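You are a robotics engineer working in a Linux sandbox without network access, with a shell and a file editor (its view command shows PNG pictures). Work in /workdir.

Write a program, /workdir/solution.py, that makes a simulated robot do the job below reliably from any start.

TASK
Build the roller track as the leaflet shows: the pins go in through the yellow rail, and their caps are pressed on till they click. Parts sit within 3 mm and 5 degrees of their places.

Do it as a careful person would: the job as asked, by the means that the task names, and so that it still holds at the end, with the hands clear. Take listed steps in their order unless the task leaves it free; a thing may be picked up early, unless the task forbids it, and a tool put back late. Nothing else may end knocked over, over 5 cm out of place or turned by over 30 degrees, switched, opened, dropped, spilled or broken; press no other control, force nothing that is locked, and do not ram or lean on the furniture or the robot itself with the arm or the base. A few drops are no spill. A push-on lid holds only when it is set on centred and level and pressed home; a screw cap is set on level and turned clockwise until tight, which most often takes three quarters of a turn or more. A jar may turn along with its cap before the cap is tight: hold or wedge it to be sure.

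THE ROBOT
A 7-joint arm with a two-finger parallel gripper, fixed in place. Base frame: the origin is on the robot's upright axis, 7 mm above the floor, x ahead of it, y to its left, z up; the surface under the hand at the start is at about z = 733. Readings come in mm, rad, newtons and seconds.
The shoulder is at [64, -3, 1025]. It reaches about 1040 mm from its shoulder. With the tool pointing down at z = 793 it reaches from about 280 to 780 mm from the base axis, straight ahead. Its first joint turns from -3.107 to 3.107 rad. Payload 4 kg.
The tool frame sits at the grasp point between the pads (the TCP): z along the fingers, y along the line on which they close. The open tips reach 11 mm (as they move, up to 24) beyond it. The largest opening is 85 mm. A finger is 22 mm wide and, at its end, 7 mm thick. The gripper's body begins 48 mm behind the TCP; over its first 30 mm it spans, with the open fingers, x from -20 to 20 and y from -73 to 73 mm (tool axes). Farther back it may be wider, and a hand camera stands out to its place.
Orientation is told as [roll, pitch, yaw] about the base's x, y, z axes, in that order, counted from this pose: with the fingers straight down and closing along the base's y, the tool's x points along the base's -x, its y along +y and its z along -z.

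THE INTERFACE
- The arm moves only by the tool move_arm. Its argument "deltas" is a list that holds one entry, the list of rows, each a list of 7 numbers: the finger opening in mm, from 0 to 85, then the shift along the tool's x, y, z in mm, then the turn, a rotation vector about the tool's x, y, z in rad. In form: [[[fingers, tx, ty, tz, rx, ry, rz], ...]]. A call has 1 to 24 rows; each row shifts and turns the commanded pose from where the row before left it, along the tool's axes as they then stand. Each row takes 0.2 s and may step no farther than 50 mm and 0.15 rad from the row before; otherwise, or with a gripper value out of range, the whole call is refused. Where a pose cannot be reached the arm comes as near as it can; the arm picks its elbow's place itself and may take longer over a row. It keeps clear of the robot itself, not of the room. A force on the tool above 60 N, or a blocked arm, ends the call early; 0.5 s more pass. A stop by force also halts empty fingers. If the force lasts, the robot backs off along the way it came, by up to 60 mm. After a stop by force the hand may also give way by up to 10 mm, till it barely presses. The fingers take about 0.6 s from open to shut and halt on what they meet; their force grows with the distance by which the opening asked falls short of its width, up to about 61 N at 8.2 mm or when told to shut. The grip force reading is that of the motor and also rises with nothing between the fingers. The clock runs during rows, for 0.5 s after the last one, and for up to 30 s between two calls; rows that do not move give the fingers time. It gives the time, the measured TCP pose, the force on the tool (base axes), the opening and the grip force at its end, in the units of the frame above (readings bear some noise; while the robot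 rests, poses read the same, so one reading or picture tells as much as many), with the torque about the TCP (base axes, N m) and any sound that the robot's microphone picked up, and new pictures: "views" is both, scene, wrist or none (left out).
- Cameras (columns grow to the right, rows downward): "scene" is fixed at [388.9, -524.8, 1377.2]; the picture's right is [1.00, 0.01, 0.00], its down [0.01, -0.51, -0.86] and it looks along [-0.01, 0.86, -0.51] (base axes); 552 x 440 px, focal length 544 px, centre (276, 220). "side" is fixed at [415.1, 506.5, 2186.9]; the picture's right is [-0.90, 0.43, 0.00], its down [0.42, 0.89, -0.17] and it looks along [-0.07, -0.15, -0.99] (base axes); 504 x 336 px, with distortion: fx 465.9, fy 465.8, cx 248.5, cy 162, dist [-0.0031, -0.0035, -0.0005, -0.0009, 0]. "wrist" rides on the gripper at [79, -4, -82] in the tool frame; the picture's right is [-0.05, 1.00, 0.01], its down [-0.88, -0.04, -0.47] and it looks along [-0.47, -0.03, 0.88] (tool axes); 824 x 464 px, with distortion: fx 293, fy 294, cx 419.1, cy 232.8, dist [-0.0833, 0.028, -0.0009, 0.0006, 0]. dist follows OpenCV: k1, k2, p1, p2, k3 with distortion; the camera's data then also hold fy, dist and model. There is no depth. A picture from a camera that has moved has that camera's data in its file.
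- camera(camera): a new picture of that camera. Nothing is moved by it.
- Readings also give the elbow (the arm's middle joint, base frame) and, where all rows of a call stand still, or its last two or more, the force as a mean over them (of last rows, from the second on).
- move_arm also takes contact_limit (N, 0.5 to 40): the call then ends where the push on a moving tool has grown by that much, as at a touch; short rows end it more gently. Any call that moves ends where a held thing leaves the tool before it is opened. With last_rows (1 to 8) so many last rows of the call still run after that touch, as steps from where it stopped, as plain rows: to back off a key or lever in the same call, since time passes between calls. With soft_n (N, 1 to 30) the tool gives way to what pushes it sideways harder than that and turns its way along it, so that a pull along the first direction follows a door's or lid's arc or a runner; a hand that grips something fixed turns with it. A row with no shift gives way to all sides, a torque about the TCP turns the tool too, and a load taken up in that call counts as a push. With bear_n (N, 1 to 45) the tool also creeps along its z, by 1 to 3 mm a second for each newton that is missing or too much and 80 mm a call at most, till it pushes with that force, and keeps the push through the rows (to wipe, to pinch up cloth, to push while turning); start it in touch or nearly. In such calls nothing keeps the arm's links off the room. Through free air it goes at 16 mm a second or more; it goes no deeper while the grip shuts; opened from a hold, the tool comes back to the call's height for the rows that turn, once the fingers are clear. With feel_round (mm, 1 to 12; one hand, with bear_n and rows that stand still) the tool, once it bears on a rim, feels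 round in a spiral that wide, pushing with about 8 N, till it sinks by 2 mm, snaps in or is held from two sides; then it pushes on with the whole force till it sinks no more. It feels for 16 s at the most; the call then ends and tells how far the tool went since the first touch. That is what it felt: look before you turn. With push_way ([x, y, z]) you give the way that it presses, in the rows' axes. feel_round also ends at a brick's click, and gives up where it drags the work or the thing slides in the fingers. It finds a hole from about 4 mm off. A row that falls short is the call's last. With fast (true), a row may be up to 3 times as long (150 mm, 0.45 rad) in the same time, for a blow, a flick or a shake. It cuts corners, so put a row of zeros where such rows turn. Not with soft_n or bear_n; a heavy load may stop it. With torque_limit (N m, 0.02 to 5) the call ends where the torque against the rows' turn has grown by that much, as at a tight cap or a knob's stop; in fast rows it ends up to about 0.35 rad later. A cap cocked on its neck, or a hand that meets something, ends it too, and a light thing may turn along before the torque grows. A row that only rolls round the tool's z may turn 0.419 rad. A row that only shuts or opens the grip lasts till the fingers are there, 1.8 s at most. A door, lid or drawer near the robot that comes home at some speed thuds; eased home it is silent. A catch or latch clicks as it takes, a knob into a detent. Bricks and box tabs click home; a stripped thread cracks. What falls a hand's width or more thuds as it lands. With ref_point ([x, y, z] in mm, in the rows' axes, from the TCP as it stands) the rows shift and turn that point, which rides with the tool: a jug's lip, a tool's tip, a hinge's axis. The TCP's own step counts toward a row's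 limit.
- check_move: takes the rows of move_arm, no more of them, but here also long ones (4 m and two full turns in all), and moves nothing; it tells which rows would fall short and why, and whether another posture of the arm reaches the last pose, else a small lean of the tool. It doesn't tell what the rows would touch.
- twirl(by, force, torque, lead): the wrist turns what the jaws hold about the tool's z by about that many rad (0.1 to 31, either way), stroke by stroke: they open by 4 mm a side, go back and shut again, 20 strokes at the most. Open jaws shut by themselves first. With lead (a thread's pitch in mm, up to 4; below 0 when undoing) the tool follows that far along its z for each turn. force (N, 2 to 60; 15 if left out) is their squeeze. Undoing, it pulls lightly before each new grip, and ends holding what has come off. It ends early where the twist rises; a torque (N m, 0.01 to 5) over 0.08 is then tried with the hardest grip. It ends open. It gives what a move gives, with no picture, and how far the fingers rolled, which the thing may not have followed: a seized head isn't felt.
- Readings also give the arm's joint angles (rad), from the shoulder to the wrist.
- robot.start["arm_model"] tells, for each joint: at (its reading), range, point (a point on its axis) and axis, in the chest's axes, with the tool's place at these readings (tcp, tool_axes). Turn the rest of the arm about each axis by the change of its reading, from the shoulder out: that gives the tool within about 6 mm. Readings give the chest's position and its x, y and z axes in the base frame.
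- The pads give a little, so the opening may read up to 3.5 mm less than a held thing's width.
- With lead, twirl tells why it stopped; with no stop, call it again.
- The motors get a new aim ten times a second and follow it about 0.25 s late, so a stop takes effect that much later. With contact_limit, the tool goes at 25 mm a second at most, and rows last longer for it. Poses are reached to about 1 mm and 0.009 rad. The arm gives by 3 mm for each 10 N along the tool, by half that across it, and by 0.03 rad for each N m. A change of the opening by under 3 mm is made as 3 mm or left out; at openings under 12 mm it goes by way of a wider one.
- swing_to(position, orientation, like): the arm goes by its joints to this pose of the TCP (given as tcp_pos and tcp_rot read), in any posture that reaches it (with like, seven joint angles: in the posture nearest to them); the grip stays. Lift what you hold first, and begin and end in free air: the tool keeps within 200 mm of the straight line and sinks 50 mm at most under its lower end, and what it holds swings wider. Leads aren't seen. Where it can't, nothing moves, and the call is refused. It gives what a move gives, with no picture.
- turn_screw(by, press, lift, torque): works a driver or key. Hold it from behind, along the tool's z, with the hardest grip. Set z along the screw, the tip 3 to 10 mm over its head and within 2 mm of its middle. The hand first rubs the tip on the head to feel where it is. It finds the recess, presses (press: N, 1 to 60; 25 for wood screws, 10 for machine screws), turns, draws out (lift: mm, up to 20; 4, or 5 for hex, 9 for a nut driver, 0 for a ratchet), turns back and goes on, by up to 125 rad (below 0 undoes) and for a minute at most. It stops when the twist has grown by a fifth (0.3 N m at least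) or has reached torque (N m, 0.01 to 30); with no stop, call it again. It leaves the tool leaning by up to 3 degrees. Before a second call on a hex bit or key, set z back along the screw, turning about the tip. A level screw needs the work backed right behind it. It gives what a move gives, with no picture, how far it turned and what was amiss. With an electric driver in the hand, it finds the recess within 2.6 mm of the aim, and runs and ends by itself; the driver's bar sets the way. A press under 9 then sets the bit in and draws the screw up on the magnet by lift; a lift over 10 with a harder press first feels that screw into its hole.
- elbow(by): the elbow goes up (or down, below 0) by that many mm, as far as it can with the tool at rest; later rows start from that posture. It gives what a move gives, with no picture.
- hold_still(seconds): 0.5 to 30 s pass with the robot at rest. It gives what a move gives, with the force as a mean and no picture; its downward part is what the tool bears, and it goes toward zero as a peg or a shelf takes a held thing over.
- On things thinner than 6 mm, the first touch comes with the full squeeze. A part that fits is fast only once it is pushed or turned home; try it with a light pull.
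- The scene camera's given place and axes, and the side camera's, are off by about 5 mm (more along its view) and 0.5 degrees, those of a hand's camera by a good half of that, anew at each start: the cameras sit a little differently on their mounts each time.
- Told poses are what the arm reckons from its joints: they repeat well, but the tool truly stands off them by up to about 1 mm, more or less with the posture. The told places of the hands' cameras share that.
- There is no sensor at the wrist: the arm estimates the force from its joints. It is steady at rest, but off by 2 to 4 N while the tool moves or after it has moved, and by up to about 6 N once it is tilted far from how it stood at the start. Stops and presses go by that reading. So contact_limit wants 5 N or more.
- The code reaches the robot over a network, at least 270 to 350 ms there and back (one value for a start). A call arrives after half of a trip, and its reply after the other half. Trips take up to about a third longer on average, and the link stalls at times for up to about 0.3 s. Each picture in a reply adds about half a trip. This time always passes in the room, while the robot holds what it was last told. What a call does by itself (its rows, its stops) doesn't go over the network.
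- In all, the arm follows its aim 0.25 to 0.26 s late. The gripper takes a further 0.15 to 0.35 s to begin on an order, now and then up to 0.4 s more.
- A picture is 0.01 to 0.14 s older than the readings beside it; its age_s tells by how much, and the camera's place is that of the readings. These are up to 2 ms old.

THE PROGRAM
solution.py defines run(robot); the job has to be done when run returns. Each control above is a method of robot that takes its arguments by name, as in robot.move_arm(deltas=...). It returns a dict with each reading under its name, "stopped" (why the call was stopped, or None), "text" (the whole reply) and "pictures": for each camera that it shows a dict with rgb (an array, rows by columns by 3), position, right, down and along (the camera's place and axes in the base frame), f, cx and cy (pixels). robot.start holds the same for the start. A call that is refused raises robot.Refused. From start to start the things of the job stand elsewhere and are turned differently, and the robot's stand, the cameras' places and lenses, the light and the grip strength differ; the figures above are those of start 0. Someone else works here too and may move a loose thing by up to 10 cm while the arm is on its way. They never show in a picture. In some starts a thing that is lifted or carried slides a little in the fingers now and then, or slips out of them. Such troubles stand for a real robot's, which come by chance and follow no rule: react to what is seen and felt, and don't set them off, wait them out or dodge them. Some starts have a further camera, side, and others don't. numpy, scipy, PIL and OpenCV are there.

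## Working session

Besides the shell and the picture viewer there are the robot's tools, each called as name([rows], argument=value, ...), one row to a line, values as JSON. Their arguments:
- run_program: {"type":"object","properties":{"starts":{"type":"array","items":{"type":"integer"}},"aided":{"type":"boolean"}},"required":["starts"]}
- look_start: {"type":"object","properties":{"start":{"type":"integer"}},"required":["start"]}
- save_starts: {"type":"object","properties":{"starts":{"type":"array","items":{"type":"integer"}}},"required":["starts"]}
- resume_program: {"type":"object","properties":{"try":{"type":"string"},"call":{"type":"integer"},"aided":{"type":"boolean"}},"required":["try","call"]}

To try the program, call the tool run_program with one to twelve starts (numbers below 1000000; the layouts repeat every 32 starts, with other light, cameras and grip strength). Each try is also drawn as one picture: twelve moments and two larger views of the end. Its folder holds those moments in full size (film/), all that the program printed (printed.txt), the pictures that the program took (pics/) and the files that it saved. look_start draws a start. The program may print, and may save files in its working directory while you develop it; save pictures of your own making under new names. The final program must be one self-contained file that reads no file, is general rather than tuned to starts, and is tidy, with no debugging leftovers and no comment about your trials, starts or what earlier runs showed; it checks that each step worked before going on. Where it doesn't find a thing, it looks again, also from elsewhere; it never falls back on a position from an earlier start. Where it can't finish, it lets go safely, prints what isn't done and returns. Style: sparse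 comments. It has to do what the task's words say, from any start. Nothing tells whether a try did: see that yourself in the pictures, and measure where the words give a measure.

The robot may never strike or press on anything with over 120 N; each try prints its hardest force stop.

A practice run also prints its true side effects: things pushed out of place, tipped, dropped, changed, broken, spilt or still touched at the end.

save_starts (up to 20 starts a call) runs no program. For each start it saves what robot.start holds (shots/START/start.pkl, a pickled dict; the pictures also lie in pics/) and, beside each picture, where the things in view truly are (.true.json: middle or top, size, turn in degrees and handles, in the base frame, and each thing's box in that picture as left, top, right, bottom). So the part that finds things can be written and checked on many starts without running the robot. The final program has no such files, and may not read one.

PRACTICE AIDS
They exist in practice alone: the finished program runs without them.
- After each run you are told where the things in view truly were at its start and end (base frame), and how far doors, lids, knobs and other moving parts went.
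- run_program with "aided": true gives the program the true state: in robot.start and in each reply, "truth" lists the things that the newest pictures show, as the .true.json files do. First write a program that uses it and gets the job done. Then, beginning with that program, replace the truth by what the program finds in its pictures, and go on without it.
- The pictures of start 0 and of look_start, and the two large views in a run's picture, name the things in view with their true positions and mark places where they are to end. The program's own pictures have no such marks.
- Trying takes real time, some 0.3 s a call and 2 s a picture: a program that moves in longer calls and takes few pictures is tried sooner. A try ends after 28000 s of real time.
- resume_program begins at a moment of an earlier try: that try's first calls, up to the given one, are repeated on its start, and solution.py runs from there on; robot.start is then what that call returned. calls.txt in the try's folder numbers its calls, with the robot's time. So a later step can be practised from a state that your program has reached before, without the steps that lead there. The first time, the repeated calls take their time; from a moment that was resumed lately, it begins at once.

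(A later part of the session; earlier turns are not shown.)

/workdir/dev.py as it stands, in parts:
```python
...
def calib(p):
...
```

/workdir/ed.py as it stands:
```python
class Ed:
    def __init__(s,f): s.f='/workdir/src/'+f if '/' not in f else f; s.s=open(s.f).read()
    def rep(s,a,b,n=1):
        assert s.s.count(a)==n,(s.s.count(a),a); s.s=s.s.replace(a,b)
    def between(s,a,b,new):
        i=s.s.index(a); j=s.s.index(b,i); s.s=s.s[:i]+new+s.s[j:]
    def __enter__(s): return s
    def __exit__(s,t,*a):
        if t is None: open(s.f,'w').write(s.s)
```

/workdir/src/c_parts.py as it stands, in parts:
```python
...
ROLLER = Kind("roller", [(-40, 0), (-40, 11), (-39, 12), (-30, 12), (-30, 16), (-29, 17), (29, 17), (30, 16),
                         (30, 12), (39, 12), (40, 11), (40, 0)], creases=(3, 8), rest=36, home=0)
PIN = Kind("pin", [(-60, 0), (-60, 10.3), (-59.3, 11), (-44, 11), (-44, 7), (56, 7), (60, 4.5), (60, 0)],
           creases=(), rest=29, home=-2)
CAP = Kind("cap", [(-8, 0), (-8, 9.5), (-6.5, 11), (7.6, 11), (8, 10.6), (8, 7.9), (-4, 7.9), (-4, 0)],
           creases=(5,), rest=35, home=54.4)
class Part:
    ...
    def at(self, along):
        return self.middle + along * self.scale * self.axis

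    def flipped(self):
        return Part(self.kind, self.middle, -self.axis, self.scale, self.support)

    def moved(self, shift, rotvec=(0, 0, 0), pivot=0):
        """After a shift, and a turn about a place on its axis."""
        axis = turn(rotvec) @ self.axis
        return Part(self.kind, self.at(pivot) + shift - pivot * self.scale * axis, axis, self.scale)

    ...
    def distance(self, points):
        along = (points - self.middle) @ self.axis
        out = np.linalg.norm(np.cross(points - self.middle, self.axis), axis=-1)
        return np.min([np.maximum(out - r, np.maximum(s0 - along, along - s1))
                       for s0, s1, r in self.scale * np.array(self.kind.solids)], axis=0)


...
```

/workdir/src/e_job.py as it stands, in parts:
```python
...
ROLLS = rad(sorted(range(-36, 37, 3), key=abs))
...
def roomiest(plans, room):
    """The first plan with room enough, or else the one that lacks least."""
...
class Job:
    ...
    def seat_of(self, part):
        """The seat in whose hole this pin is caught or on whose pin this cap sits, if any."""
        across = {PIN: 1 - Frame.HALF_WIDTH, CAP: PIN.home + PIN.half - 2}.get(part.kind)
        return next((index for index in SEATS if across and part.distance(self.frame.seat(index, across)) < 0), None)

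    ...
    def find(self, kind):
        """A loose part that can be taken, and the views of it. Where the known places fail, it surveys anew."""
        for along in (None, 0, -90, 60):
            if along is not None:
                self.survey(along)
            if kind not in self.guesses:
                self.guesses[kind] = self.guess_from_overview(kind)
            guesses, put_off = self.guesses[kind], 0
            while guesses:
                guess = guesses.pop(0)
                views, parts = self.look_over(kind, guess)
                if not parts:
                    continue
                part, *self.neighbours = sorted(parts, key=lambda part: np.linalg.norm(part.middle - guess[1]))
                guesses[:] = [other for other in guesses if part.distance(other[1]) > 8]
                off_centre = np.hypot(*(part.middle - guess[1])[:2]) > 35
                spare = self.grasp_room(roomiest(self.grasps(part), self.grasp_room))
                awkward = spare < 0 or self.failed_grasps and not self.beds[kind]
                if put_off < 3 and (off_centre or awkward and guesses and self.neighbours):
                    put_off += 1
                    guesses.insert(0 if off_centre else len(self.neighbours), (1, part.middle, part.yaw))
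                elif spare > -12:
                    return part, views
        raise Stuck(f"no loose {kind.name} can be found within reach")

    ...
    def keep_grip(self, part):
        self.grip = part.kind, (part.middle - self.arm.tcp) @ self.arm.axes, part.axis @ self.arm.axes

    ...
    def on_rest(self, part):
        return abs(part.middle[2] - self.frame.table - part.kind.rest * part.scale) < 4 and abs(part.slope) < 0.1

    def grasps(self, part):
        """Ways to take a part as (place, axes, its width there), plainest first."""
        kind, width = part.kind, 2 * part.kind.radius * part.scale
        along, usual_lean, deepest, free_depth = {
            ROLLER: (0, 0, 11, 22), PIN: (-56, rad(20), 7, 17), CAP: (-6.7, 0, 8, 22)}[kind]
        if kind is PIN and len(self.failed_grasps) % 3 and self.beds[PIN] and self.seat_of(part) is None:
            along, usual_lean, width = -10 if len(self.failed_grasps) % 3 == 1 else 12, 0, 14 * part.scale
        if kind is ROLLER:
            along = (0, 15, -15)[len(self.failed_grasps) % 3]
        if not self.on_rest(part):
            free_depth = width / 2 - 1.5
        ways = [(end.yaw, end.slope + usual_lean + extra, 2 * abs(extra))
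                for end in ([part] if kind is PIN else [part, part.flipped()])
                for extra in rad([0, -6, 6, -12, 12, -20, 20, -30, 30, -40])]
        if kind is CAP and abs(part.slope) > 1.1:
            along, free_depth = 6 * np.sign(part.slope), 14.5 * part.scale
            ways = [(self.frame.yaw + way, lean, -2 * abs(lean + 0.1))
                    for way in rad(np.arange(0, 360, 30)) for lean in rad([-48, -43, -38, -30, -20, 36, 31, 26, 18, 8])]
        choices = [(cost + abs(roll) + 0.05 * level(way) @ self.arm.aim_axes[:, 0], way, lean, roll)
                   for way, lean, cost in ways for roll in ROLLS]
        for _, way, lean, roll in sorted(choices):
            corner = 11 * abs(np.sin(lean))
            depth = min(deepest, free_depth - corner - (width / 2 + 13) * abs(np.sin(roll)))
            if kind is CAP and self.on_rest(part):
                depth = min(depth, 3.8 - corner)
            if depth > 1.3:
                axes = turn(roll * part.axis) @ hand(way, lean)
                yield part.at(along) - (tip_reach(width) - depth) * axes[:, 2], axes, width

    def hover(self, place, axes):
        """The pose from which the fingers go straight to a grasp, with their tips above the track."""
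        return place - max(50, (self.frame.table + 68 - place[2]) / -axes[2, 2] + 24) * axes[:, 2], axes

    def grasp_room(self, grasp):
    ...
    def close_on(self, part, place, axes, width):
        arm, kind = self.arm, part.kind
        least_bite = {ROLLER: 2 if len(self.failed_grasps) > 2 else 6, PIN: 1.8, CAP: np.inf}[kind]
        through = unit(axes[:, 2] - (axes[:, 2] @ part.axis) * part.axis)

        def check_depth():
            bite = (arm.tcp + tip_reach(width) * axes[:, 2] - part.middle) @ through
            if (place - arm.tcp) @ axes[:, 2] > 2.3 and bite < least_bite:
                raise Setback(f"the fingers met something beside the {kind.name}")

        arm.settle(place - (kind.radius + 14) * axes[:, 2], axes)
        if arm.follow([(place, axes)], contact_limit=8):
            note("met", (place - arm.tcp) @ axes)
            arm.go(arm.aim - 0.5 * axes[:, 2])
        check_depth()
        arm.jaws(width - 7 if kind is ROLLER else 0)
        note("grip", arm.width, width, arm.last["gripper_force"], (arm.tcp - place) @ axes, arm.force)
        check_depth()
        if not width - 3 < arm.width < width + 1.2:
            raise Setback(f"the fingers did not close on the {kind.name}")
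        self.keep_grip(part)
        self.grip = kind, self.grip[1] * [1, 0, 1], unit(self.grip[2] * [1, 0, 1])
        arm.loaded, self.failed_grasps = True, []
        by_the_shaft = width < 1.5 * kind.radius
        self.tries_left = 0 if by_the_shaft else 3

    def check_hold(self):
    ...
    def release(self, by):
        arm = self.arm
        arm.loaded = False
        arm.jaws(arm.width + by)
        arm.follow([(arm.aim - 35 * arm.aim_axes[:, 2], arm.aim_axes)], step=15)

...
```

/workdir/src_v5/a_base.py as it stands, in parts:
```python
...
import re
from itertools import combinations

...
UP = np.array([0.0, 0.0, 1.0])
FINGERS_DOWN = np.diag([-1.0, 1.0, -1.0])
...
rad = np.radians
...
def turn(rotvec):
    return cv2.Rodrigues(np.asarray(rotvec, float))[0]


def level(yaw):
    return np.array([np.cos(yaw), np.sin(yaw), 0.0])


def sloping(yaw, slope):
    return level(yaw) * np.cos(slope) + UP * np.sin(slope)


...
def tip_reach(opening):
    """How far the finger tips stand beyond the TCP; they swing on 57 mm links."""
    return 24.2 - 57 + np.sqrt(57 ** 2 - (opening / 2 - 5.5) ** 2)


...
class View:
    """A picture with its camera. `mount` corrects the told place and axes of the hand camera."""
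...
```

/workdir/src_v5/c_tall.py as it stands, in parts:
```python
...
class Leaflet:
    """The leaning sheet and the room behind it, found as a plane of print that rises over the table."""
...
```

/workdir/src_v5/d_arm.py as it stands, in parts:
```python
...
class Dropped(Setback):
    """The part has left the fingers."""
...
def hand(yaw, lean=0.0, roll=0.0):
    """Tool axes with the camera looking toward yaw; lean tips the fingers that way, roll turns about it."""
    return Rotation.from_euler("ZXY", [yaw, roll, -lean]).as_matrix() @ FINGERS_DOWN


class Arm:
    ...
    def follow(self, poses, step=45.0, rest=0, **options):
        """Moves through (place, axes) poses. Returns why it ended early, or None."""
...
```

View /workdir/v/a.png

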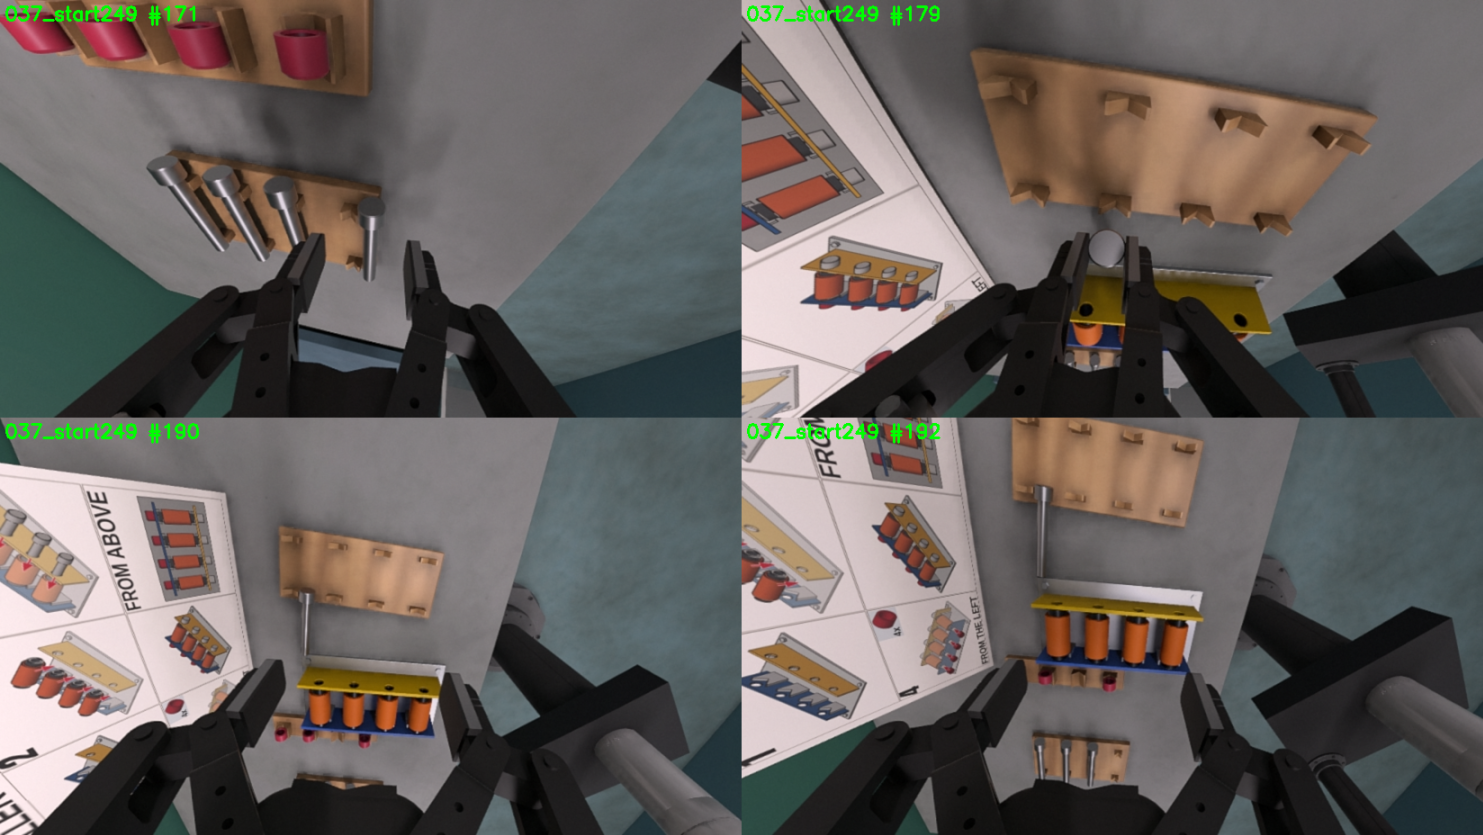

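```bash
cd /workdir && python3 - <<'E'
import glob,re,numpy as np
from collections import Counter
C=Counter(); n=0
for f in sorted(glob.glob('runs/02[678]_*/notes.txt')+glob.glob('runs/03[567]_*/notes.txt')):
    kind=None
    for l in open(f):
        m=re.match(r'#\d+ pick (\w+) <[^>]*s(-?\d+)',l)
        if m: kind=m[1]; sl=int(m[2])
        m=re.match(r'#\d+ grasp \[(\S+) (\S+) (\S+)\] (\S+)',l)
        if m: g=(abs(round(float(m[2]))),round(float(m[3])/2)*2)
        if m and kind=='pin': C[g]+=1
        m=re.match(r'#(\d+) hold (\w+) \[(\S+) (\S+) (\S+)\] (\S+) <.*@([\d.]+)',l)
        if m:
            n+=1
            if np.linalg.norm([float(m[k]) for k in(3,4,5)])>2.5 or float(m[7])<.6: print(f[5:17],g,sl,l.strip()[:90])
        if 'left the tool' in l: print(f[5:17],kind,g,l.strip()[:60])
print(n,C)
E
awk '/SETBACK/{f=1} f' runs/037_start280/notes.txt | grep -v -E "  id |home " | head -12 | cut -c1-170;  for s in 239 271; do echo; grep -E "pick pin|grasp|grip|put back" runs/037_start$s/notes.txt | sed -n '21,27p' | cut -c1-100; done
```

```text
026_start14/ (0, -20) 0 #178 hold pin [0.45 -0.40 -2.6] -4.23 <644,233,789.3 y133 s-8 @0.80 err[0.16 -0.33 0.30]> 
028_start136 cap (0, -4) #399   !! press_cap>press_all_round stopped in row 7: the he
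035_start160 (0, 0) 0 #341 hold cap [0.10 -0.16 4.7] 0.98 <307,343,804.3 y316 s1 @0.79> 20.10
035_start161 (0, 0) -1 #316 hold cap [-0.07 -0.01 2.6] -1.99 <582,290,817.5 y311 s-2 @0.84> 20.30
035_start176 (0, 0) 0 #321 hold cap [0.51 -0.08 4.2] -1.49 <446,414,801.8 y313 s-1 @0.81> 20.00
035_start176 (0, 2) 1 #351 hold cap [-0.26 0.30 3.6] -0.53 <407,376,800.8 y313 s-1 @0.83> 20.80
035_start183 cap (6, 0) #373   !! press_cap>travel stopped in row 21: the held thing
035_start191 (0, 0) 1 #376 hold cap [0.06 -0.04 2.9] 1.00 <483,349,803.1 y318 s1 @0.83> 20.50
036_start200 (0, 2) 1 #346 hold cap [-0.07 -0.20 -0.06] -0.10 <508,331,800.7 y318 s-0 @0.25> 21.10
036_start210 (0, 0) 0 #313 hold cap [0.10 -0.14 2.8] 0.11 <441,276,820.5 y311 s0 @0.91> 20.70
036_start216 (0, -18) -2 #244 hold pin [-0.27 -0.38 -3.5] -3.83 <516,171,786.2 y133 s-8 @0.79> 20.30
036_start218 (6, -20) 0 #213 hold pin [0.17 0.23 -3.0] -3.51 <606,96,797.1 y133 s-8 @0.77> 20.90
037_start239 (0, -24) 10 #288 hold pin [4.0 -0.45 -3.2] -5.08 <504,222,795.8 y133 s-9 @0.83> 21.70
037_start248 (0, -16) -3 #214 hold pin [-0.15 -0.20 -4.3] -4.96 <516,169,786.8 y132 s-9 @0.86> 20.00
037_start249 (9, -18) -2 #179 hold pin [-3.7 -5.3 -19.3] -21.28 <630,268,780.6 y140 s-25 @0.55> 21.20
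037_start249 pin (9, -18) #185   !! insert_pin>push_to stopped in row 8: the held thin
037_start271 (0, -20) 1 #303 hold pin [1.2 0.19 2.2] 1.90 <503,220,801.4 y135 s-2 @0.93> 20.90
037_start280 (0, -20) 0 #151 hold pin [0.19 -0.41 -4.6] -5.88 <595,240,786.4 y132 s-10 @0.76> 20.80
037_start280 cap (0, -4) #383   !! press_cap>press_all_round stopped in row 7: the he
645 Counter({(0, -20): 105, (0, -18): 15, (15, -20): 14, (0, 0): 13, (6, -20): 11, (18, -20): 10, (3, -20): 5, (12, -20): 5, (9, -20): 5, (0, 2): 4, (0, -24): 4, (27, -20): 3, (0, 10): 2, (3, 10): 2, (12, 10): 2, (24, -8): 2, (30, 0): 2, (24, -20): 2, (27, -8): 2, (9, -18): 2, (0, 20): 1, (15, -8): 1, (33, -8): 1, (30, -14): 1, (21, 0): 1, (18, 10): 1, (0, -16): 1, (3, -10): 1, (0, -4): 1, (3, -12): 1, (12, -10): 1, (6, -22): 1, (9, 0): 1, (15, -4): 1, (0, 8): 1, (21, -20): 1})
#383 SETBACK the part slipped out of the fingers
#400 guesses cap ((1 [367.7 267.9]) (0.55 [384.7 269.0]) (0.42 [370.0 284.3]))
#406 seen cap [367.7 267.9 768.5] (<380,277,776.2 y313 s-0 @0.87>)
#408 pick cap <379,277,776.2 y313 s-0 @0.88> 0.93
#408 grasp [-47.5 0.00 0.44] 0
#411 grip 20.30 20.63 20.70 [0.26 -0.08 0.36] [2.4 2.5 0.52]
#417 pushed 0.12 [4.5 -10.3 -0.74]
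#422 hold cap [0.59 0.03 -0.60] 0.59 <367,291,800.3 y312 s1 @0.80> 20.30
#429 rests [0.22 -0.14 -1.0] [0.22 -0.24 8.7]
#430 level [0.04 -0.79 -1.2] [2.2 -2.3 6.7]
#432 round 11.00 now [1.0 -2.3 -1.1] gap 1.85 [-11.7 -0.51 1.9] 20.00 
#433 round 11.82 now [0.85 -3.7 -0.15] gap 0.32 [-15.7 -0.94 2.5] 20.00 SNAP

#276 pick pin <-17,532,755.6 y78 s10 @0.51> 0.41
#276 grasp [78.0 0.00 -23.8] 0
#282 grip 21.30 21.09 32.00 [0.44 -0.20 0.45] [-0.65 0.38 0.62]
#316 grasp [-77.5 0.00 1.0] 0
#320 grip 20.70 21.09 31.60 [-0.05 0.11 0.14] [-0.28 -0.49 -1.3]
#348 grasp [102.5 -0.00 0.87] 0
#352 grip 20.70 21.09 32.20 [-0.28 0.53 0.01] [-0.29 -1.1 -0.23]

#293 pick pin <-31,551,747.7 y76 s1 @0.58> 0.45
#293 grasp [75.7 -0.00 -20.8] 0
#297 grip 20.90 21.10 54.40 [0.58 -0.09 0.30] [0.35 0.03 -0.48]
#328 grasp [-77.4 0.00 1.2] 0
#331 grip 21.20 21.10 55.00 [0.03 -0.46 -0.21] [0.76 -0.13 1.6]
#358 grasp [101.6 0.00 -0.34] 0
#361 grip 21.20 21.10 54.60 [-0.19 -0.17 -0.10] [0.11 1.7 2.1]
```

```bash
cd /workdir && cat > /tmp/e.py <<'E'
import sys; sys.path.insert(0,'/workdir')
from ed import Ed
with Ed('e_job.py') as e:
    e.rep('''                spare = self.grasp_room(roomiest(self.grasps(part), self.grasp_room))
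                awkward = spare < 0 or self.failed_grasps and not self.beds[kind]
''','''                if self.is_stray_pin(part) and not self.beds[PIN]:
                    self.beds[PIN] = self.rests_beside(part)
                spare = self.grasp_room(roomiest(self.grasps(part), self.grasp_room))
                awkward = spare < 0 and self.neighbours or self.is_stray_pin(part) and not self.beds[PIN]
''')
    e.rep("(off_centre or awkward and guesses and self.neighbours):","(off_centre or awkward and guesses):")
    e.rep("guesses.insert(0 if off_centre else len(self.neighbours), ","guesses.insert(0 if off_centre else len(self.neighbours) or 1, ")
    e.between('    def grasps(self, part):','    def hover(self','''    def is_stray_pin(self, part):
        return part.kind is PIN and not self.on_rest(part) and self.seat_of(part) is None

    def rests_beside(self, pin):
        """The empty rest that this pin has fallen from, if its neighbours in the row tell of one."""
        row = [other for other in self.neighbours if self.on_rest(other)]
        if not row:
            return []
        side, ahead = np.cross(UP, row[0].axis), row[0].axis
        rest = row[0].moved(side * np.copysign(52 * pin.scale, (pin.middle - row[0].middle) @ side)
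                            + ahead * np.median([(other.middle - row[0].middle) @ ahead for other in row]))
        return [rest] if all(other.distance(rest.middle) > 17 for other in self.neighbours) else []

    def grasps(self, part):
        """Ways to take a part as (place, axes, its width there), plainest first. A pin is fitted by its head;
        one that is off its rest is first taken by the shaft, to be laid on a rest."""
        kind, width, failures = part.kind, 2 * part.kind.radius * part.scale, len(self.failed_grasps)
        along, usual_lean, deepest, free_depth, firm_depth = {
            ROLLER: ((0, 15, -15)[failures % 3], 0, 11, 22, 0), PIN: (-56, rad(20), 7, 17, 5.5),
            CAP: (-6.7, 0, 8, 22, 0)}[kind]
        shaft_place = (0, -10, 12)[(failures + self.is_stray_pin(part)) % 3]
        if kind is PIN and shaft_place and self.beds[PIN] and self.seat_of(part) is None:
            along, usual_lean, firm_depth, width = shaft_place, 0, 0, 14 * part.scale
        if not self.on_rest(part):
            free_depth = width / 2 - 1.5
        ways = [(end.yaw, end.slope + usual_lean + extra, 2 * abs(extra))
                for end in ([part] if kind is PIN else [part, part.flipped()])
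                for extra in rad([0, -6, 6, -12, 12, -20, 20, -30, 30, -40])]
        if kind is CAP and abs(part.slope) > 1.1:
            along, free_depth = 6 * np.sign(part.slope), 14.5 * part.scale
            ways = [(self.frame.yaw + way, lean, -2 * abs(lean + 0.1))
                    for way in rad(np.arange(0, 360, 30)) for lean in rad([-48, -43, -38, -30, -20, 36, 31, 26, 18, 8])]
        choices = []
        for (way, lean, cost), roll in product(ways, ROLLS):
            corner = 11 * abs(np.sin(lean))
            depth = min(deepest, free_depth - corner - (width / 2 + 13) * abs(np.sin(roll)))
            if kind is CAP and self.on_rest(part):
                depth = min(depth, 3.8 - corner)
            if depth > 1.3:
                cost += abs(roll) + 0.25 * max(firm_depth - depth, 0) + 0.05 * level(way) @ self.arm.aim_axes[:, 0]
                choices.append((cost, way, lean, roll, depth))
        for _, way, lean, roll, depth in sorted(choices):
            axes = turn(roll * part.axis) @ hand(way, lean)
            yield part.at(along) - (tip_reach(width) - depth) * axes[:, 2], axes, width

''')
    e.rep('''        least_bite = {ROLLER: 2 if len(self.failed_grasps) > 2 else 6, PIN: 1.8, CAP: np.inf}[kind]
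''','''        least_bite = {ROLLER: (6, 2), PIN: (4, 2.5), CAP: (np.inf, np.inf)}[kind][len(self.failed_grasps) > 2]
''')
    e.rep('''        self.keep_grip(part)
        if not self.tries_left or''','''        self.keep_grip(part)
        if part.kind is PIN and before.slope - part.slope > rad(17):
            self.arm.follow([(self.arm.aim - 30 * UP, self.arm.aim_axes)], contact_limit=6)
            self.release(6)
            raise Dropped("the pin hung loose in the fingers and was set down")
        if not self.tries_left or''')
with Ed('a_base.py') as e: e.rep('import combinations','import combinations, product')
E
python3 /tmp/e.py; python3 build.py logger.py; cat > t17.py <<'E'
from dev import *
import dev; dev.note=lambda *a:None
for p in ('037_start249','037_start239','037_start242','037_start248','036_start194','036_start221'):
    log,fr,m=calib(p)
    class R: start=log[0]
    J=Job(R); J.frame=fr
    J.leaflet=Leaflet([View(l,mount=m) for l in log[1:] if 'wrist' in (l.get('pictures') or {}) and 'survey' in l['_tag']][:6],fr)
    J.done[ROLLER]=set(range(4))
    L=[l for l in open(f'runs/{p}/notes.txt') if 'seen pin' in l]
    for l in (L[:1] if p[:3]=='037' and p[-3:]!='248' else L[2:4]):
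        P=[Part(PIN,np.array(g[:3],float),sloping(rad(float(g[3])),rad(float(g[4]))),fr.scale) for g in re.findall(r'<([-\d.]+),([-\d.]+),([-\d.]+) y(\d+) s(-?\d+)',l)]
        part,*J.neighbours=P
        J.beds[PIN]=J.rests_beside(part) if J.is_stray_pin(part) else []
        g=roomiest(J.grasps(part),J.grasp_room)
        print(p,part.middle,J.is_stray_pin(part),[b.middle for b in J.beds[PIN]],np.degrees(Rotation.from_matrix(g[1] @ FINGERS_DOWN).as_euler("ZXY")).round(),round(g[2]),J.grasp_room(g))
E
python3 t17.py
```

```text
037_start249 [241. 507. 760.] True [array([261.72, 512.72, 766.9 ])] [134.  -0.   1.] 14 0
037_start239 [149.  570.  760.6] True [array([175.  , 562.52, 767.6 ])] [114.   0.   2.] 13 0
037_start242 [697.  -53.  771.9] True [array([706.68, -36.36, 778.82])] [-176.    0.    1.] 14 0
037_start248 [169.  469.  752.4] True [] [-37.   0. -18.] 21 0
037_start248 [195.  513.  753.2] True [] [-34.   0. -18.] 21 0
036_start194 [776.   64.  772.1] False [] [ 60.   0. -20.] 21 0
036_start194 [818.   39.  772.9] False [] [ 60.   0. -20.] 21 0
036_start221 [777.  136.  766.3] False [] [ 99.  -6. -20.] 21 0
036_start221 [827.  144.  766.4] False [] [ 99. -15. -20.] 21 0
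```

run_program(starts=[303,306,312,313,335,344,345])

```text
start 303: the program ran to its end; ended at 835 s after 429 calls; force stops 0; side effects: none; picture: runs/038_start303/film.png
truly, at the start (base frame, mm): roller middle [647.0, 109.0, 775.0], turned 150.0 degrees; axle pin middle [149.0, 570.0, 760.0], turned 114.0 degrees; roller middle [679.0, 159.0, 775.0], turned 57.0 degrees; axle pin middle [220.0, 584.0, 768.0], turned -68.0 degrees; roller middle [711.0, 209.0, 775.0], turned -123.0 degrees; axle pin middle [265.0, 604.0, 768.0], turned -68.0 degrees; roller middle [743.0, 259.0, 775.0], turned 57.0 degrees; axle pin middle [311.0, 625.0, 768.0], turned -68.0 degrees; axle cap middle [205.0, 394.0, 773.0], turned 13.0 degrees; axle cap middle [255.0, 405.0, 773.0], turned 13.0 degrees; axle cap middle [305.0, 416.0, 773.0], turned -100.0 degrees; axle cap middle [355.0, 427.0, 773.0], turned 13.0 degrees; cap board middle [280.0, 411.0, 754.0], turned -77.0 degrees; pin board middle [240.0, 601.0, 752.0], turned -66.0 degrees
truly, at the end (base frame, mm): roller middle [507.0, 405.0, 783.0], turned 47.0 degrees; axle pin middle [509.0, 403.0, 784.0], turned 47.0 degrees; roller middle [470.0, 366.0, 783.0], turned 47.0 degrees; axle pin middle [472.0, 364.0, 784.0], turned 47.0 degrees; roller middle [433.0, 326.0, 783.0], turned 47.0 degrees; axle pin middle [436.0, 324.0, 784.0], turned 47.0 degrees; roller middle [396.0, 287.0, 783.0], turned 47.0 degrees; axle pin middle [398.0, 285.0, 784.0], turned 47.0 degrees; axle cap middle [469.0, 440.0, 784.0], turned -133.0 degrees; axle cap middle [433.0, 401.0, 784.0], turned -133.0 degrees; axle cap middle [396.0, 362.0, 784.0], turned 47.0 degrees; axle cap middle [359.0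, 323.0, 784.0], turned 47.0 degrees; cap board middle [281.0, 411.0, 754.0], turned -78.0 degrees; leaflet middle [644.0, 590.0, 867.0], turned -62.0 degrees; pin board middle [239.0, 601.0, 752.0], turned -66.0 degrees; roller board middle [695.0, 184.0, 754.0], turned -33.0 degrees
The track is built: four rollers, four pins, and four caps that clicked.
calls 430 pics 100 time 834.8 cpu 26

start 306: the program ran to its end; ended at 830 s after 428 calls; force stops 0; side effects: none; picture: runs/038_start306/film.png
truly, at the start (base frame, mm): roller middle [177.0, 332.0, 785.0], turned -124.0 degrees; axle pin middle [697.0, -53.0, 771.0], turned -176.0 degrees; roller middle [215.0, 379.0, 785.0], turned -126.0 degrees; axle pin middle [709.0, 15.0, 778.0], turned -89.0 degrees; roller middle [254.0, 426.0, 785.0], turned 47.0 degrees; axle pin middle [691.0, 65.0, 778.0], turned 57.0 degrees; roller middle [292.0, 473.0, 785.0], turned 51.0 degrees; axle pin middle [687.0, 116.0, 778.0], turned 3.0 degrees; axle cap middle [373.0, 372.0, 783.0], turned 124.0 degrees; axle cap middle [400.0, 413.0, 783.0], turned 126.0 degrees; axle cap middle [426.0, 453.0, 783.0], turned 125.0 degrees; axle cap middle [452.0, 494.0, 783.0], turned 112.0 degrees; pin board middle [685.0, 39.0, 762.0], turned 4.0 degrees
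truly, at the end (base frame, mm): roller middle [529.0, 258.0, 794.0], turned 41.0 degrees; axle pin middle [531.0, 256.0, 794.0], turned 41.0 degrees; roller middle [488.0, 222.0, 794.0], turned 41.0 degrees; axle pin middle [407.0, 148.0, 794.0], turned 41.0 degrees; roller middle [447.0, 186.0, 794.0], turned 41.0 degrees; axle pin middle [490.0, 220.0, 794.0], turned 41.0 degrees; roller middle [405.0, 151.0, 794.0], turned 41.0 degrees; axle pin middle [449.0, 184.0, 794.0], turned 41.0 degrees; axle cap middle [495.0, 298.0, 794.0], turned -140.0 degrees; axle cap middle [454.0, 262.0, 794.0], turned 42.0 degrees; axle cap middle [412.0, 226.0, 794.0], turned 41.0 degrees; axle cap middle [370.0, 190.0, 794.0], turned 41.0 degrees; cap board middle [412.0, 432.0, 763.0], turned -33.0 degrees; roller board middle [234.0, 402.0, 764.0], turned -39.0 degrees; pin board middle [685.0, 39.0, 762.0], turned 4.0 degrees; leaflet middle [788.0, 382.0, 888.0], turned -53.0 degrees
The track is built: four rollers, four pins, and four caps that clicked.
calls 429 pics 100 time 829.5 cpu 34

start 312: the program ran to its end; ended at 962 s after 498 calls; force stops 0; side effects: none; picture: runs/038_start312/film.png
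truly, at the start (base frame, mm): roller middle [658.0, 164.0, 767.0], turned 32.0 degrees; axle pin middle [239.0, 568.0, 760.0], turned 149.0 degrees; roller middle [609.0, 133.0, 767.0], turned 32.0 degrees; axle pin middle [194.0, 512.0, 753.0], turned -34.0 degrees; roller middle [559.0, 102.0, 767.0], turned 32.0 degrees; axle pin middle [172.0, 474.0, 753.0], turned -38.0 degrees; roller middle [510.0, 71.0, 767.0], turned -153.0 degrees; axle pin middle [157.0, 447.0, 760.0], turned 149.0 degrees; axle cap middle [301.0, 348.0, 767.0], turned 162.0 degrees; axle cap middle [317.0, 396.0, 767.0], turned -57.0 degrees; axle cap middle [333.0, 444.0, 767.0], turned -71.0 degrees; axle cap middle [349.0, 493.0, 767.0], turned -43.0 degrees; pin board middle [204.0, 503.0, 744.0], turned 146.0 degrees; cap board middle [325.0, 420.0, 747.0], turned -18.0 degrees
truly, at the end (base frame, mm): roller middle [412.0, 239.0, 775.0], turned 42.0 degrees; axle pin middle [531.0, 343.0, 776.0], turned 42.0 degrees; roller middle [451.0, 275.0, 775.0], turned 42.0 degrees; axle pin middle [414.0, 237.0, 776.0], turned 42.0 degrees; roller middle [491.0, 310.0, 775.0], turned 42.0 degrees; axle pin middle [453.0, 273.0, 776.0], turned 42.0 degrees; roller middle [529.0, 345.0, 775.0], turned 42.0 degrees; axle pin middle [493.0, 307.0, 776.0], turned 42.0 degrees; axle cap middle [496.0, 383.0, 776.0], turned -141.0 degrees; axle cap middle [457.0, 347.0, 776.0], turned -138.0 degrees; axle cap middle [417.0, 312.0, 776.0], turned 42.0 degrees; axle cap middle [379.0, 277.0, 776.0], turned -139.0 degrees; cap board middle [324.0, 419.0, 747.0], turned -18.0 degrees; roller board middle [584.0, 118.0, 746.0], turned 122.0 degrees; leaflet middle [710.0, 444.0, 865.0],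 turned -58.0 degrees; pin board middle [206.0, 503.0, 744.0], turned 145.0 degrees
Setback: the cap cannot be fitted as it is held
The track is built: four rollers, four pins, and four caps that clicked.
calls 499 pics 111 time 961.3 cpu 26

start 313: the program ran to its end; ended at 767 s after 404 calls; force stops 0; side effects: none; picture: runs/038_start313/film.png
truly, at the start (base frame, mm): roller middle [601.0, 130.0, 774.0], turned 135.0 degrees; axle pin middle [241.0, 507.0, 760.0], turned 133.0 degrees; roller middle [645.0, 172.0, 774.0], turned -139.0 degrees; axle pin middle [298.0, 548.0, 767.0], turned -30.0 degrees; roller middle [689.0, 214.0, 774.0], turned 44.0 degrees; axle pin middle [334.0, 585.0, 767.0], turned -63.0 degrees; roller middle [733.0, 257.0, 774.0], turned 135.0 degrees; axle pin middle [370.0, 621.0, 767.0], turned -52.0 degrees; axle cap middle [373.0, 417.0, 773.0], turned 135.0 degrees; axle cap middle [409.0, 453.0, 773.0], turned 149.0 degrees; axle cap middle [446.0, 490.0, 773.0], turned 135.0 degrees; axle cap middle [482.0, 527.0, 773.0], turned 135.0 degrees; roller board middle [667.0, 193.0, 753.0], turned -46.0 degrees; cap board middle [428.0, 472.0, 753.0], turned -45.0 degrees; leaflet middle [780.0, 463.0, 863.0], turned -43.0 degrees; pin board middle [310.0, 572.0, 751.0], turned -45.0 degrees
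truly, at the end (base frame, mm): roller middle [553.0, 377.0, 783.0], turned 47.0 degrees; axle pin middle [555.0, 375.0, 784.0], turned 47.0 degrees; roller middle [514.0, 337.0, 783.0], turned 47.0 degrees; axle pin middle [516.0, 335.0, 784.0], turned 47.0 degrees; roller middle [477.0, 297.0, 783.0], turned 47.0 degrees; axle pin middle [479.0, 295.0, 784.0], turned 47.0 degrees; roller middle [438.0, 257.0, 783.0], turned 47.0 degrees; axle pin middle [440.0, 255.0, 784.0], turned 47.0 degrees; axle cap middle [514.0, 414.0, 784.0], turned 47.0 degrees; axle cap middle [475.0, 374.0, 784.0], turned -134.0 degrees; axle cap middle [438.0, 333.0, 784.0], turned 47.0 degrees; axle cap middle [400.0, 293.0, 784.0], turned 47.0 degrees; cap board middle [428.0, 472.0, 753.0], turned -45.0 degrees; roller board middle [668.0, 194.0, 753.0], turned -46.0 degrees; pin board middle [311.0, 572.0, 751.0], turned -45.0 degrees; leaflet middle [780.0, 463.0, 863.0], turned -43.0 degrees
The track is built: four rollers, four pins, and four caps that clicked.
calls 405 pics 100 time 766.9 cpu 27

start 335: the program ran to its end; ended at 815 s after 397 calls; force stops 0; side effects: none; picture: runs/038_start335/film.png
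truly, at the start (base frame, mm): roller middle [647.0, 109.0, 775.0], turned 150.0 degrees; axle pin middle [174.0, 563.0, 768.0], turned -66.0 degrees; roller middle [679.0, 159.0, 775.0], turned 57.0 degrees; axle pin middle [220.0, 584.0, 768.0], turned -66.0 degrees; roller middle [711.0, 209.0, 775.0], turned -123.0 degrees; axle pin middle [265.0, 604.0, 768.0], turned -66.0 degrees; roller middle [743.0, 260.0, 775.0], turned 57.0 degrees; axle pin middle [311.0, 625.0, 768.0], turned -66.0 degrees; axle cap middle [205.0, 394.0, 773.0], turned 13.0 degrees; axle cap middle [255.0, 405.0, 773.0], turned 13.0 degrees; axle cap middle [305.0, 416.0, 773.0], turned -100.0 degrees; axle cap middle [355.0, 427.0, 773.0], turned 13.0 degrees; cap board middle [280.0, 411.0, 754.0], turned -77.0 degrees; pin board middle [239.0, 601.0, 752.0], turned -66.0 degrees
truly, at the end (base frame, mm): roller middle [507.0, 405.0, 783.0], turned 47.0 degrees; axle pin middle [509.0, 403.0, 784.0], turned 47.0 degrees; roller middle [470.0, 366.0, 783.0], turned 46.0 degrees; axle pin middle [472.0, 363.0, 784.0], turned 46.0 degrees; roller middle [433.0, 326.0, 783.0], turned 47.0 degrees; axle pin middle [435.0, 324.0, 784.0], turned 47.0 degrees; roller middle [396.0, 287.0, 783.0], turned 47.0 degrees; axle pin middle [399.0, 285.0, 784.0], turned 47.0 degrees; axle cap middle [469.0, 440.0, 784.0], turned -134.0 degrees; axle cap middle [433.0, 401.0, 784.0], turned 33.0 degrees; axle cap middle [396.0, 362.0, 784.0], turned 47.0 degrees; axle cap middle [359.0, 323.0, 784.0], turned -133.0 degrees; cap board middle [281.0, 411.0, 754.0], turned -77.0 degrees; leaflet middle [644.0, 590.0, 867.0], turned -62.0 degrees; pin board middle [241.0, 601.0, 752.0], turned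 -65.0 degrees; roller board middle [695.0, 185.0, 754.0], turned -33.0 degrees
The track is built: four rollers, four pins, and four caps that clicked.
calls 398 pics 95 time 814.4 cpu 25

start 344: the program ran to its end; ended at 896 s after 453 calls; force stops 0; side effects: none; picture: runs/038_start344/film.png
truly, at the start (base frame, mm): roller middle [658.0, 164.0, 767.0], turned 32.0 degrees; axle pin middle [239.0, 568.0, 760.0], turned 149.0 degrees; roller middle [609.0, 133.0, 767.0], turned 32.0 degrees; axle pin middle [194.0, 512.0, 753.0], turned -34.0 degrees; roller middle [559.0, 102.0, 767.0], turned 32.0 degrees; axle pin middle [172.0, 474.0, 753.0], turned -38.0 degrees; roller middle [510.0, 71.0, 767.0], turned -153.0 degrees; axle pin middle [157.0, 447.0, 760.0], turned 149.0 degrees; axle cap middle [301.0, 348.0, 767.0], turned 162.0 degrees; axle cap middle [317.0, 396.0, 767.0], turned -57.0 degrees; axle cap middle [333.0, 444.0, 767.0], turned -71.0 degrees; axle cap middle [349.0, 493.0, 767.0], turned -43.0 degrees; pin board middle [204.0, 503.0, 744.0], turned 146.0 degrees; cap board middle [325.0, 420.0, 747.0], turned -18.0 degrees
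truly, at the end (base frame, mm): roller middle [412.0, 239.0, 775.0], turned 42.0 degrees; axle pin middle [532.0, 343.0, 776.0], turned 42.0 degrees; roller middle [452.0, 274.0, 775.0], turned 42.0 degrees; axle pin middle [414.0, 237.0, 776.0], turned 42.0 degrees; roller middle [491.0, 310.0, 775.0], turned 42.0 degrees; axle pin middle [454.0, 272.0, 776.0], turned 42.0 degrees; roller middle [530.0, 345.0, 775.0], turned 42.0 degrees; axle pin middle [493.0, 307.0, 776.0], turned 42.0 degrees; axle cap middle [496.0, 383.0, 776.0], turned -138.0 degrees; axle cap middle [457.0, 347.0, 776.0], turned 43.0 degrees; axle cap middle [418.0, 312.0, 776.0], turned 42.0 degrees; axle cap middle [378.0, 277.0, 776.0], turned 42.0 degrees; cap board middle [325.0, 421.0, 747.0], turned -18.0 degrees; roller board middle [584.0, 118.0, 746.0], turned 122.0 degrees; leaflet middle [710.0, 444.0, 865.0], turned -58.0 degrees; pin board middle [204.0, 503.0, 744.0], turned 146.0 degrees
Setback: the fingers met something beside the pin
The track is built: four rollers, four pins, and four caps that clicked.
calls 454 pics 109 time 895.7 cpu 34

start 345: the program ran to its end; ended at 812 s after 420 calls; force stops 0; side effects: none; picture: runs/038_start345/film.png
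truly, at the start (base frame, mm): roller middle [601.0, 130.0, 774.0], turned 135.0 degrees; axle pin middle [241.0, 507.0, 760.0], turned 133.0 degrees; roller middle [645.0, 172.0, 774.0], turned -139.0 degrees; axle pin middle [298.0, 548.0, 767.0], turned -30.0 degrees; roller middle [689.0, 214.0, 774.0], turned 44.0 degrees; axle pin middle [334.0, 585.0, 767.0], turned -63.0 degrees; roller middle [733.0, 257.0, 774.0], turned 135.0 degrees; axle pin middle [370.0, 621.0, 767.0], turned -52.0 degrees; axle cap middle [373.0, 417.0, 773.0], turned 135.0 degrees; axle cap middle [409.0, 453.0, 773.0], turned 149.0 degrees; axle cap middle [446.0, 490.0, 773.0], turned 135.0 degrees; axle cap middle [482.0, 527.0, 773.0], turned 135.0 degrees
truly, at the end (base frame, mm): roller middle [552.0, 377.0, 783.0], turned 46.0 degrees; axle pin middle [554.0, 375.0, 784.0], turned 46.0 degrees; roller middle [514.0, 337.0, 783.0], turned 46.0 degrees; axle pin middle [516.0, 335.0, 784.0], turned 47.0 degrees; roller middle [476.0, 297.0, 783.0], turned 47.0 degrees; axle pin middle [478.0, 295.0, 784.0], turned 47.0 degrees; roller middle [438.0, 257.0, 783.0], turned 46.0 degrees; axle pin middle [440.0, 255.0, 784.0], turned 46.0 degrees; axle cap middle [514.0, 414.0, 784.0], turned -134.0 degrees; axle cap middle [475.0, 374.0, 784.0], turned 47.0 degrees; axle cap middle [437.0, 334.0, 784.0], turned 47.0 degrees; axle cap middle [399.0, 293.0, 784.0], turned -134.0 degrees; cap board middle [427.0, 471.0, 753.0], turned -45.0 degrees; roller board middle [667.0, 193.0, 753.0], turned -46.0 degrees; pin board middle [311.0, 572.0, 751.0], turned -45.0 degrees; leaflet middle [780.0, 463.0, 863.0], turned -43.0 degrees
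The track is built: four rollers, four pins, and four caps that clicked.
calls 421 pics 100 time 811.2 cpu 30
```

```bash
cd /workdir && cp -r src src_v6 && wc -l src/*.py && cat build.py && ls runs | tail -8 && cat rs.sh
```

```text
  217 src/a_base.py
  145 src/b_frame.py
  237 src/c_parts.py
   50 src/c_tall.py
  165 src/d_arm.py
  735 src/e_job.py
 1549 total
import glob,sys
src=''.join(open(f).read() for f in sorted(glob.glob('/workdir/src/*.py')))
for f in sys.argv[1:]: src+='\n\n'+open(f).read()
open('/workdir/solution.py','w').write(src); compile(src,'s','exec')
037_start281
038_start303
038_start306
038_start312
038_start313
038_start335
038_start344
038_start345
for d in runs/$1_*; do echo $d $(grep -c SETBACK $d/notes.txt) rounds: $(awk '/ round /{n++} /SNAP/{printf "%d ", n; n=0}' $d/notes.txt); done
```

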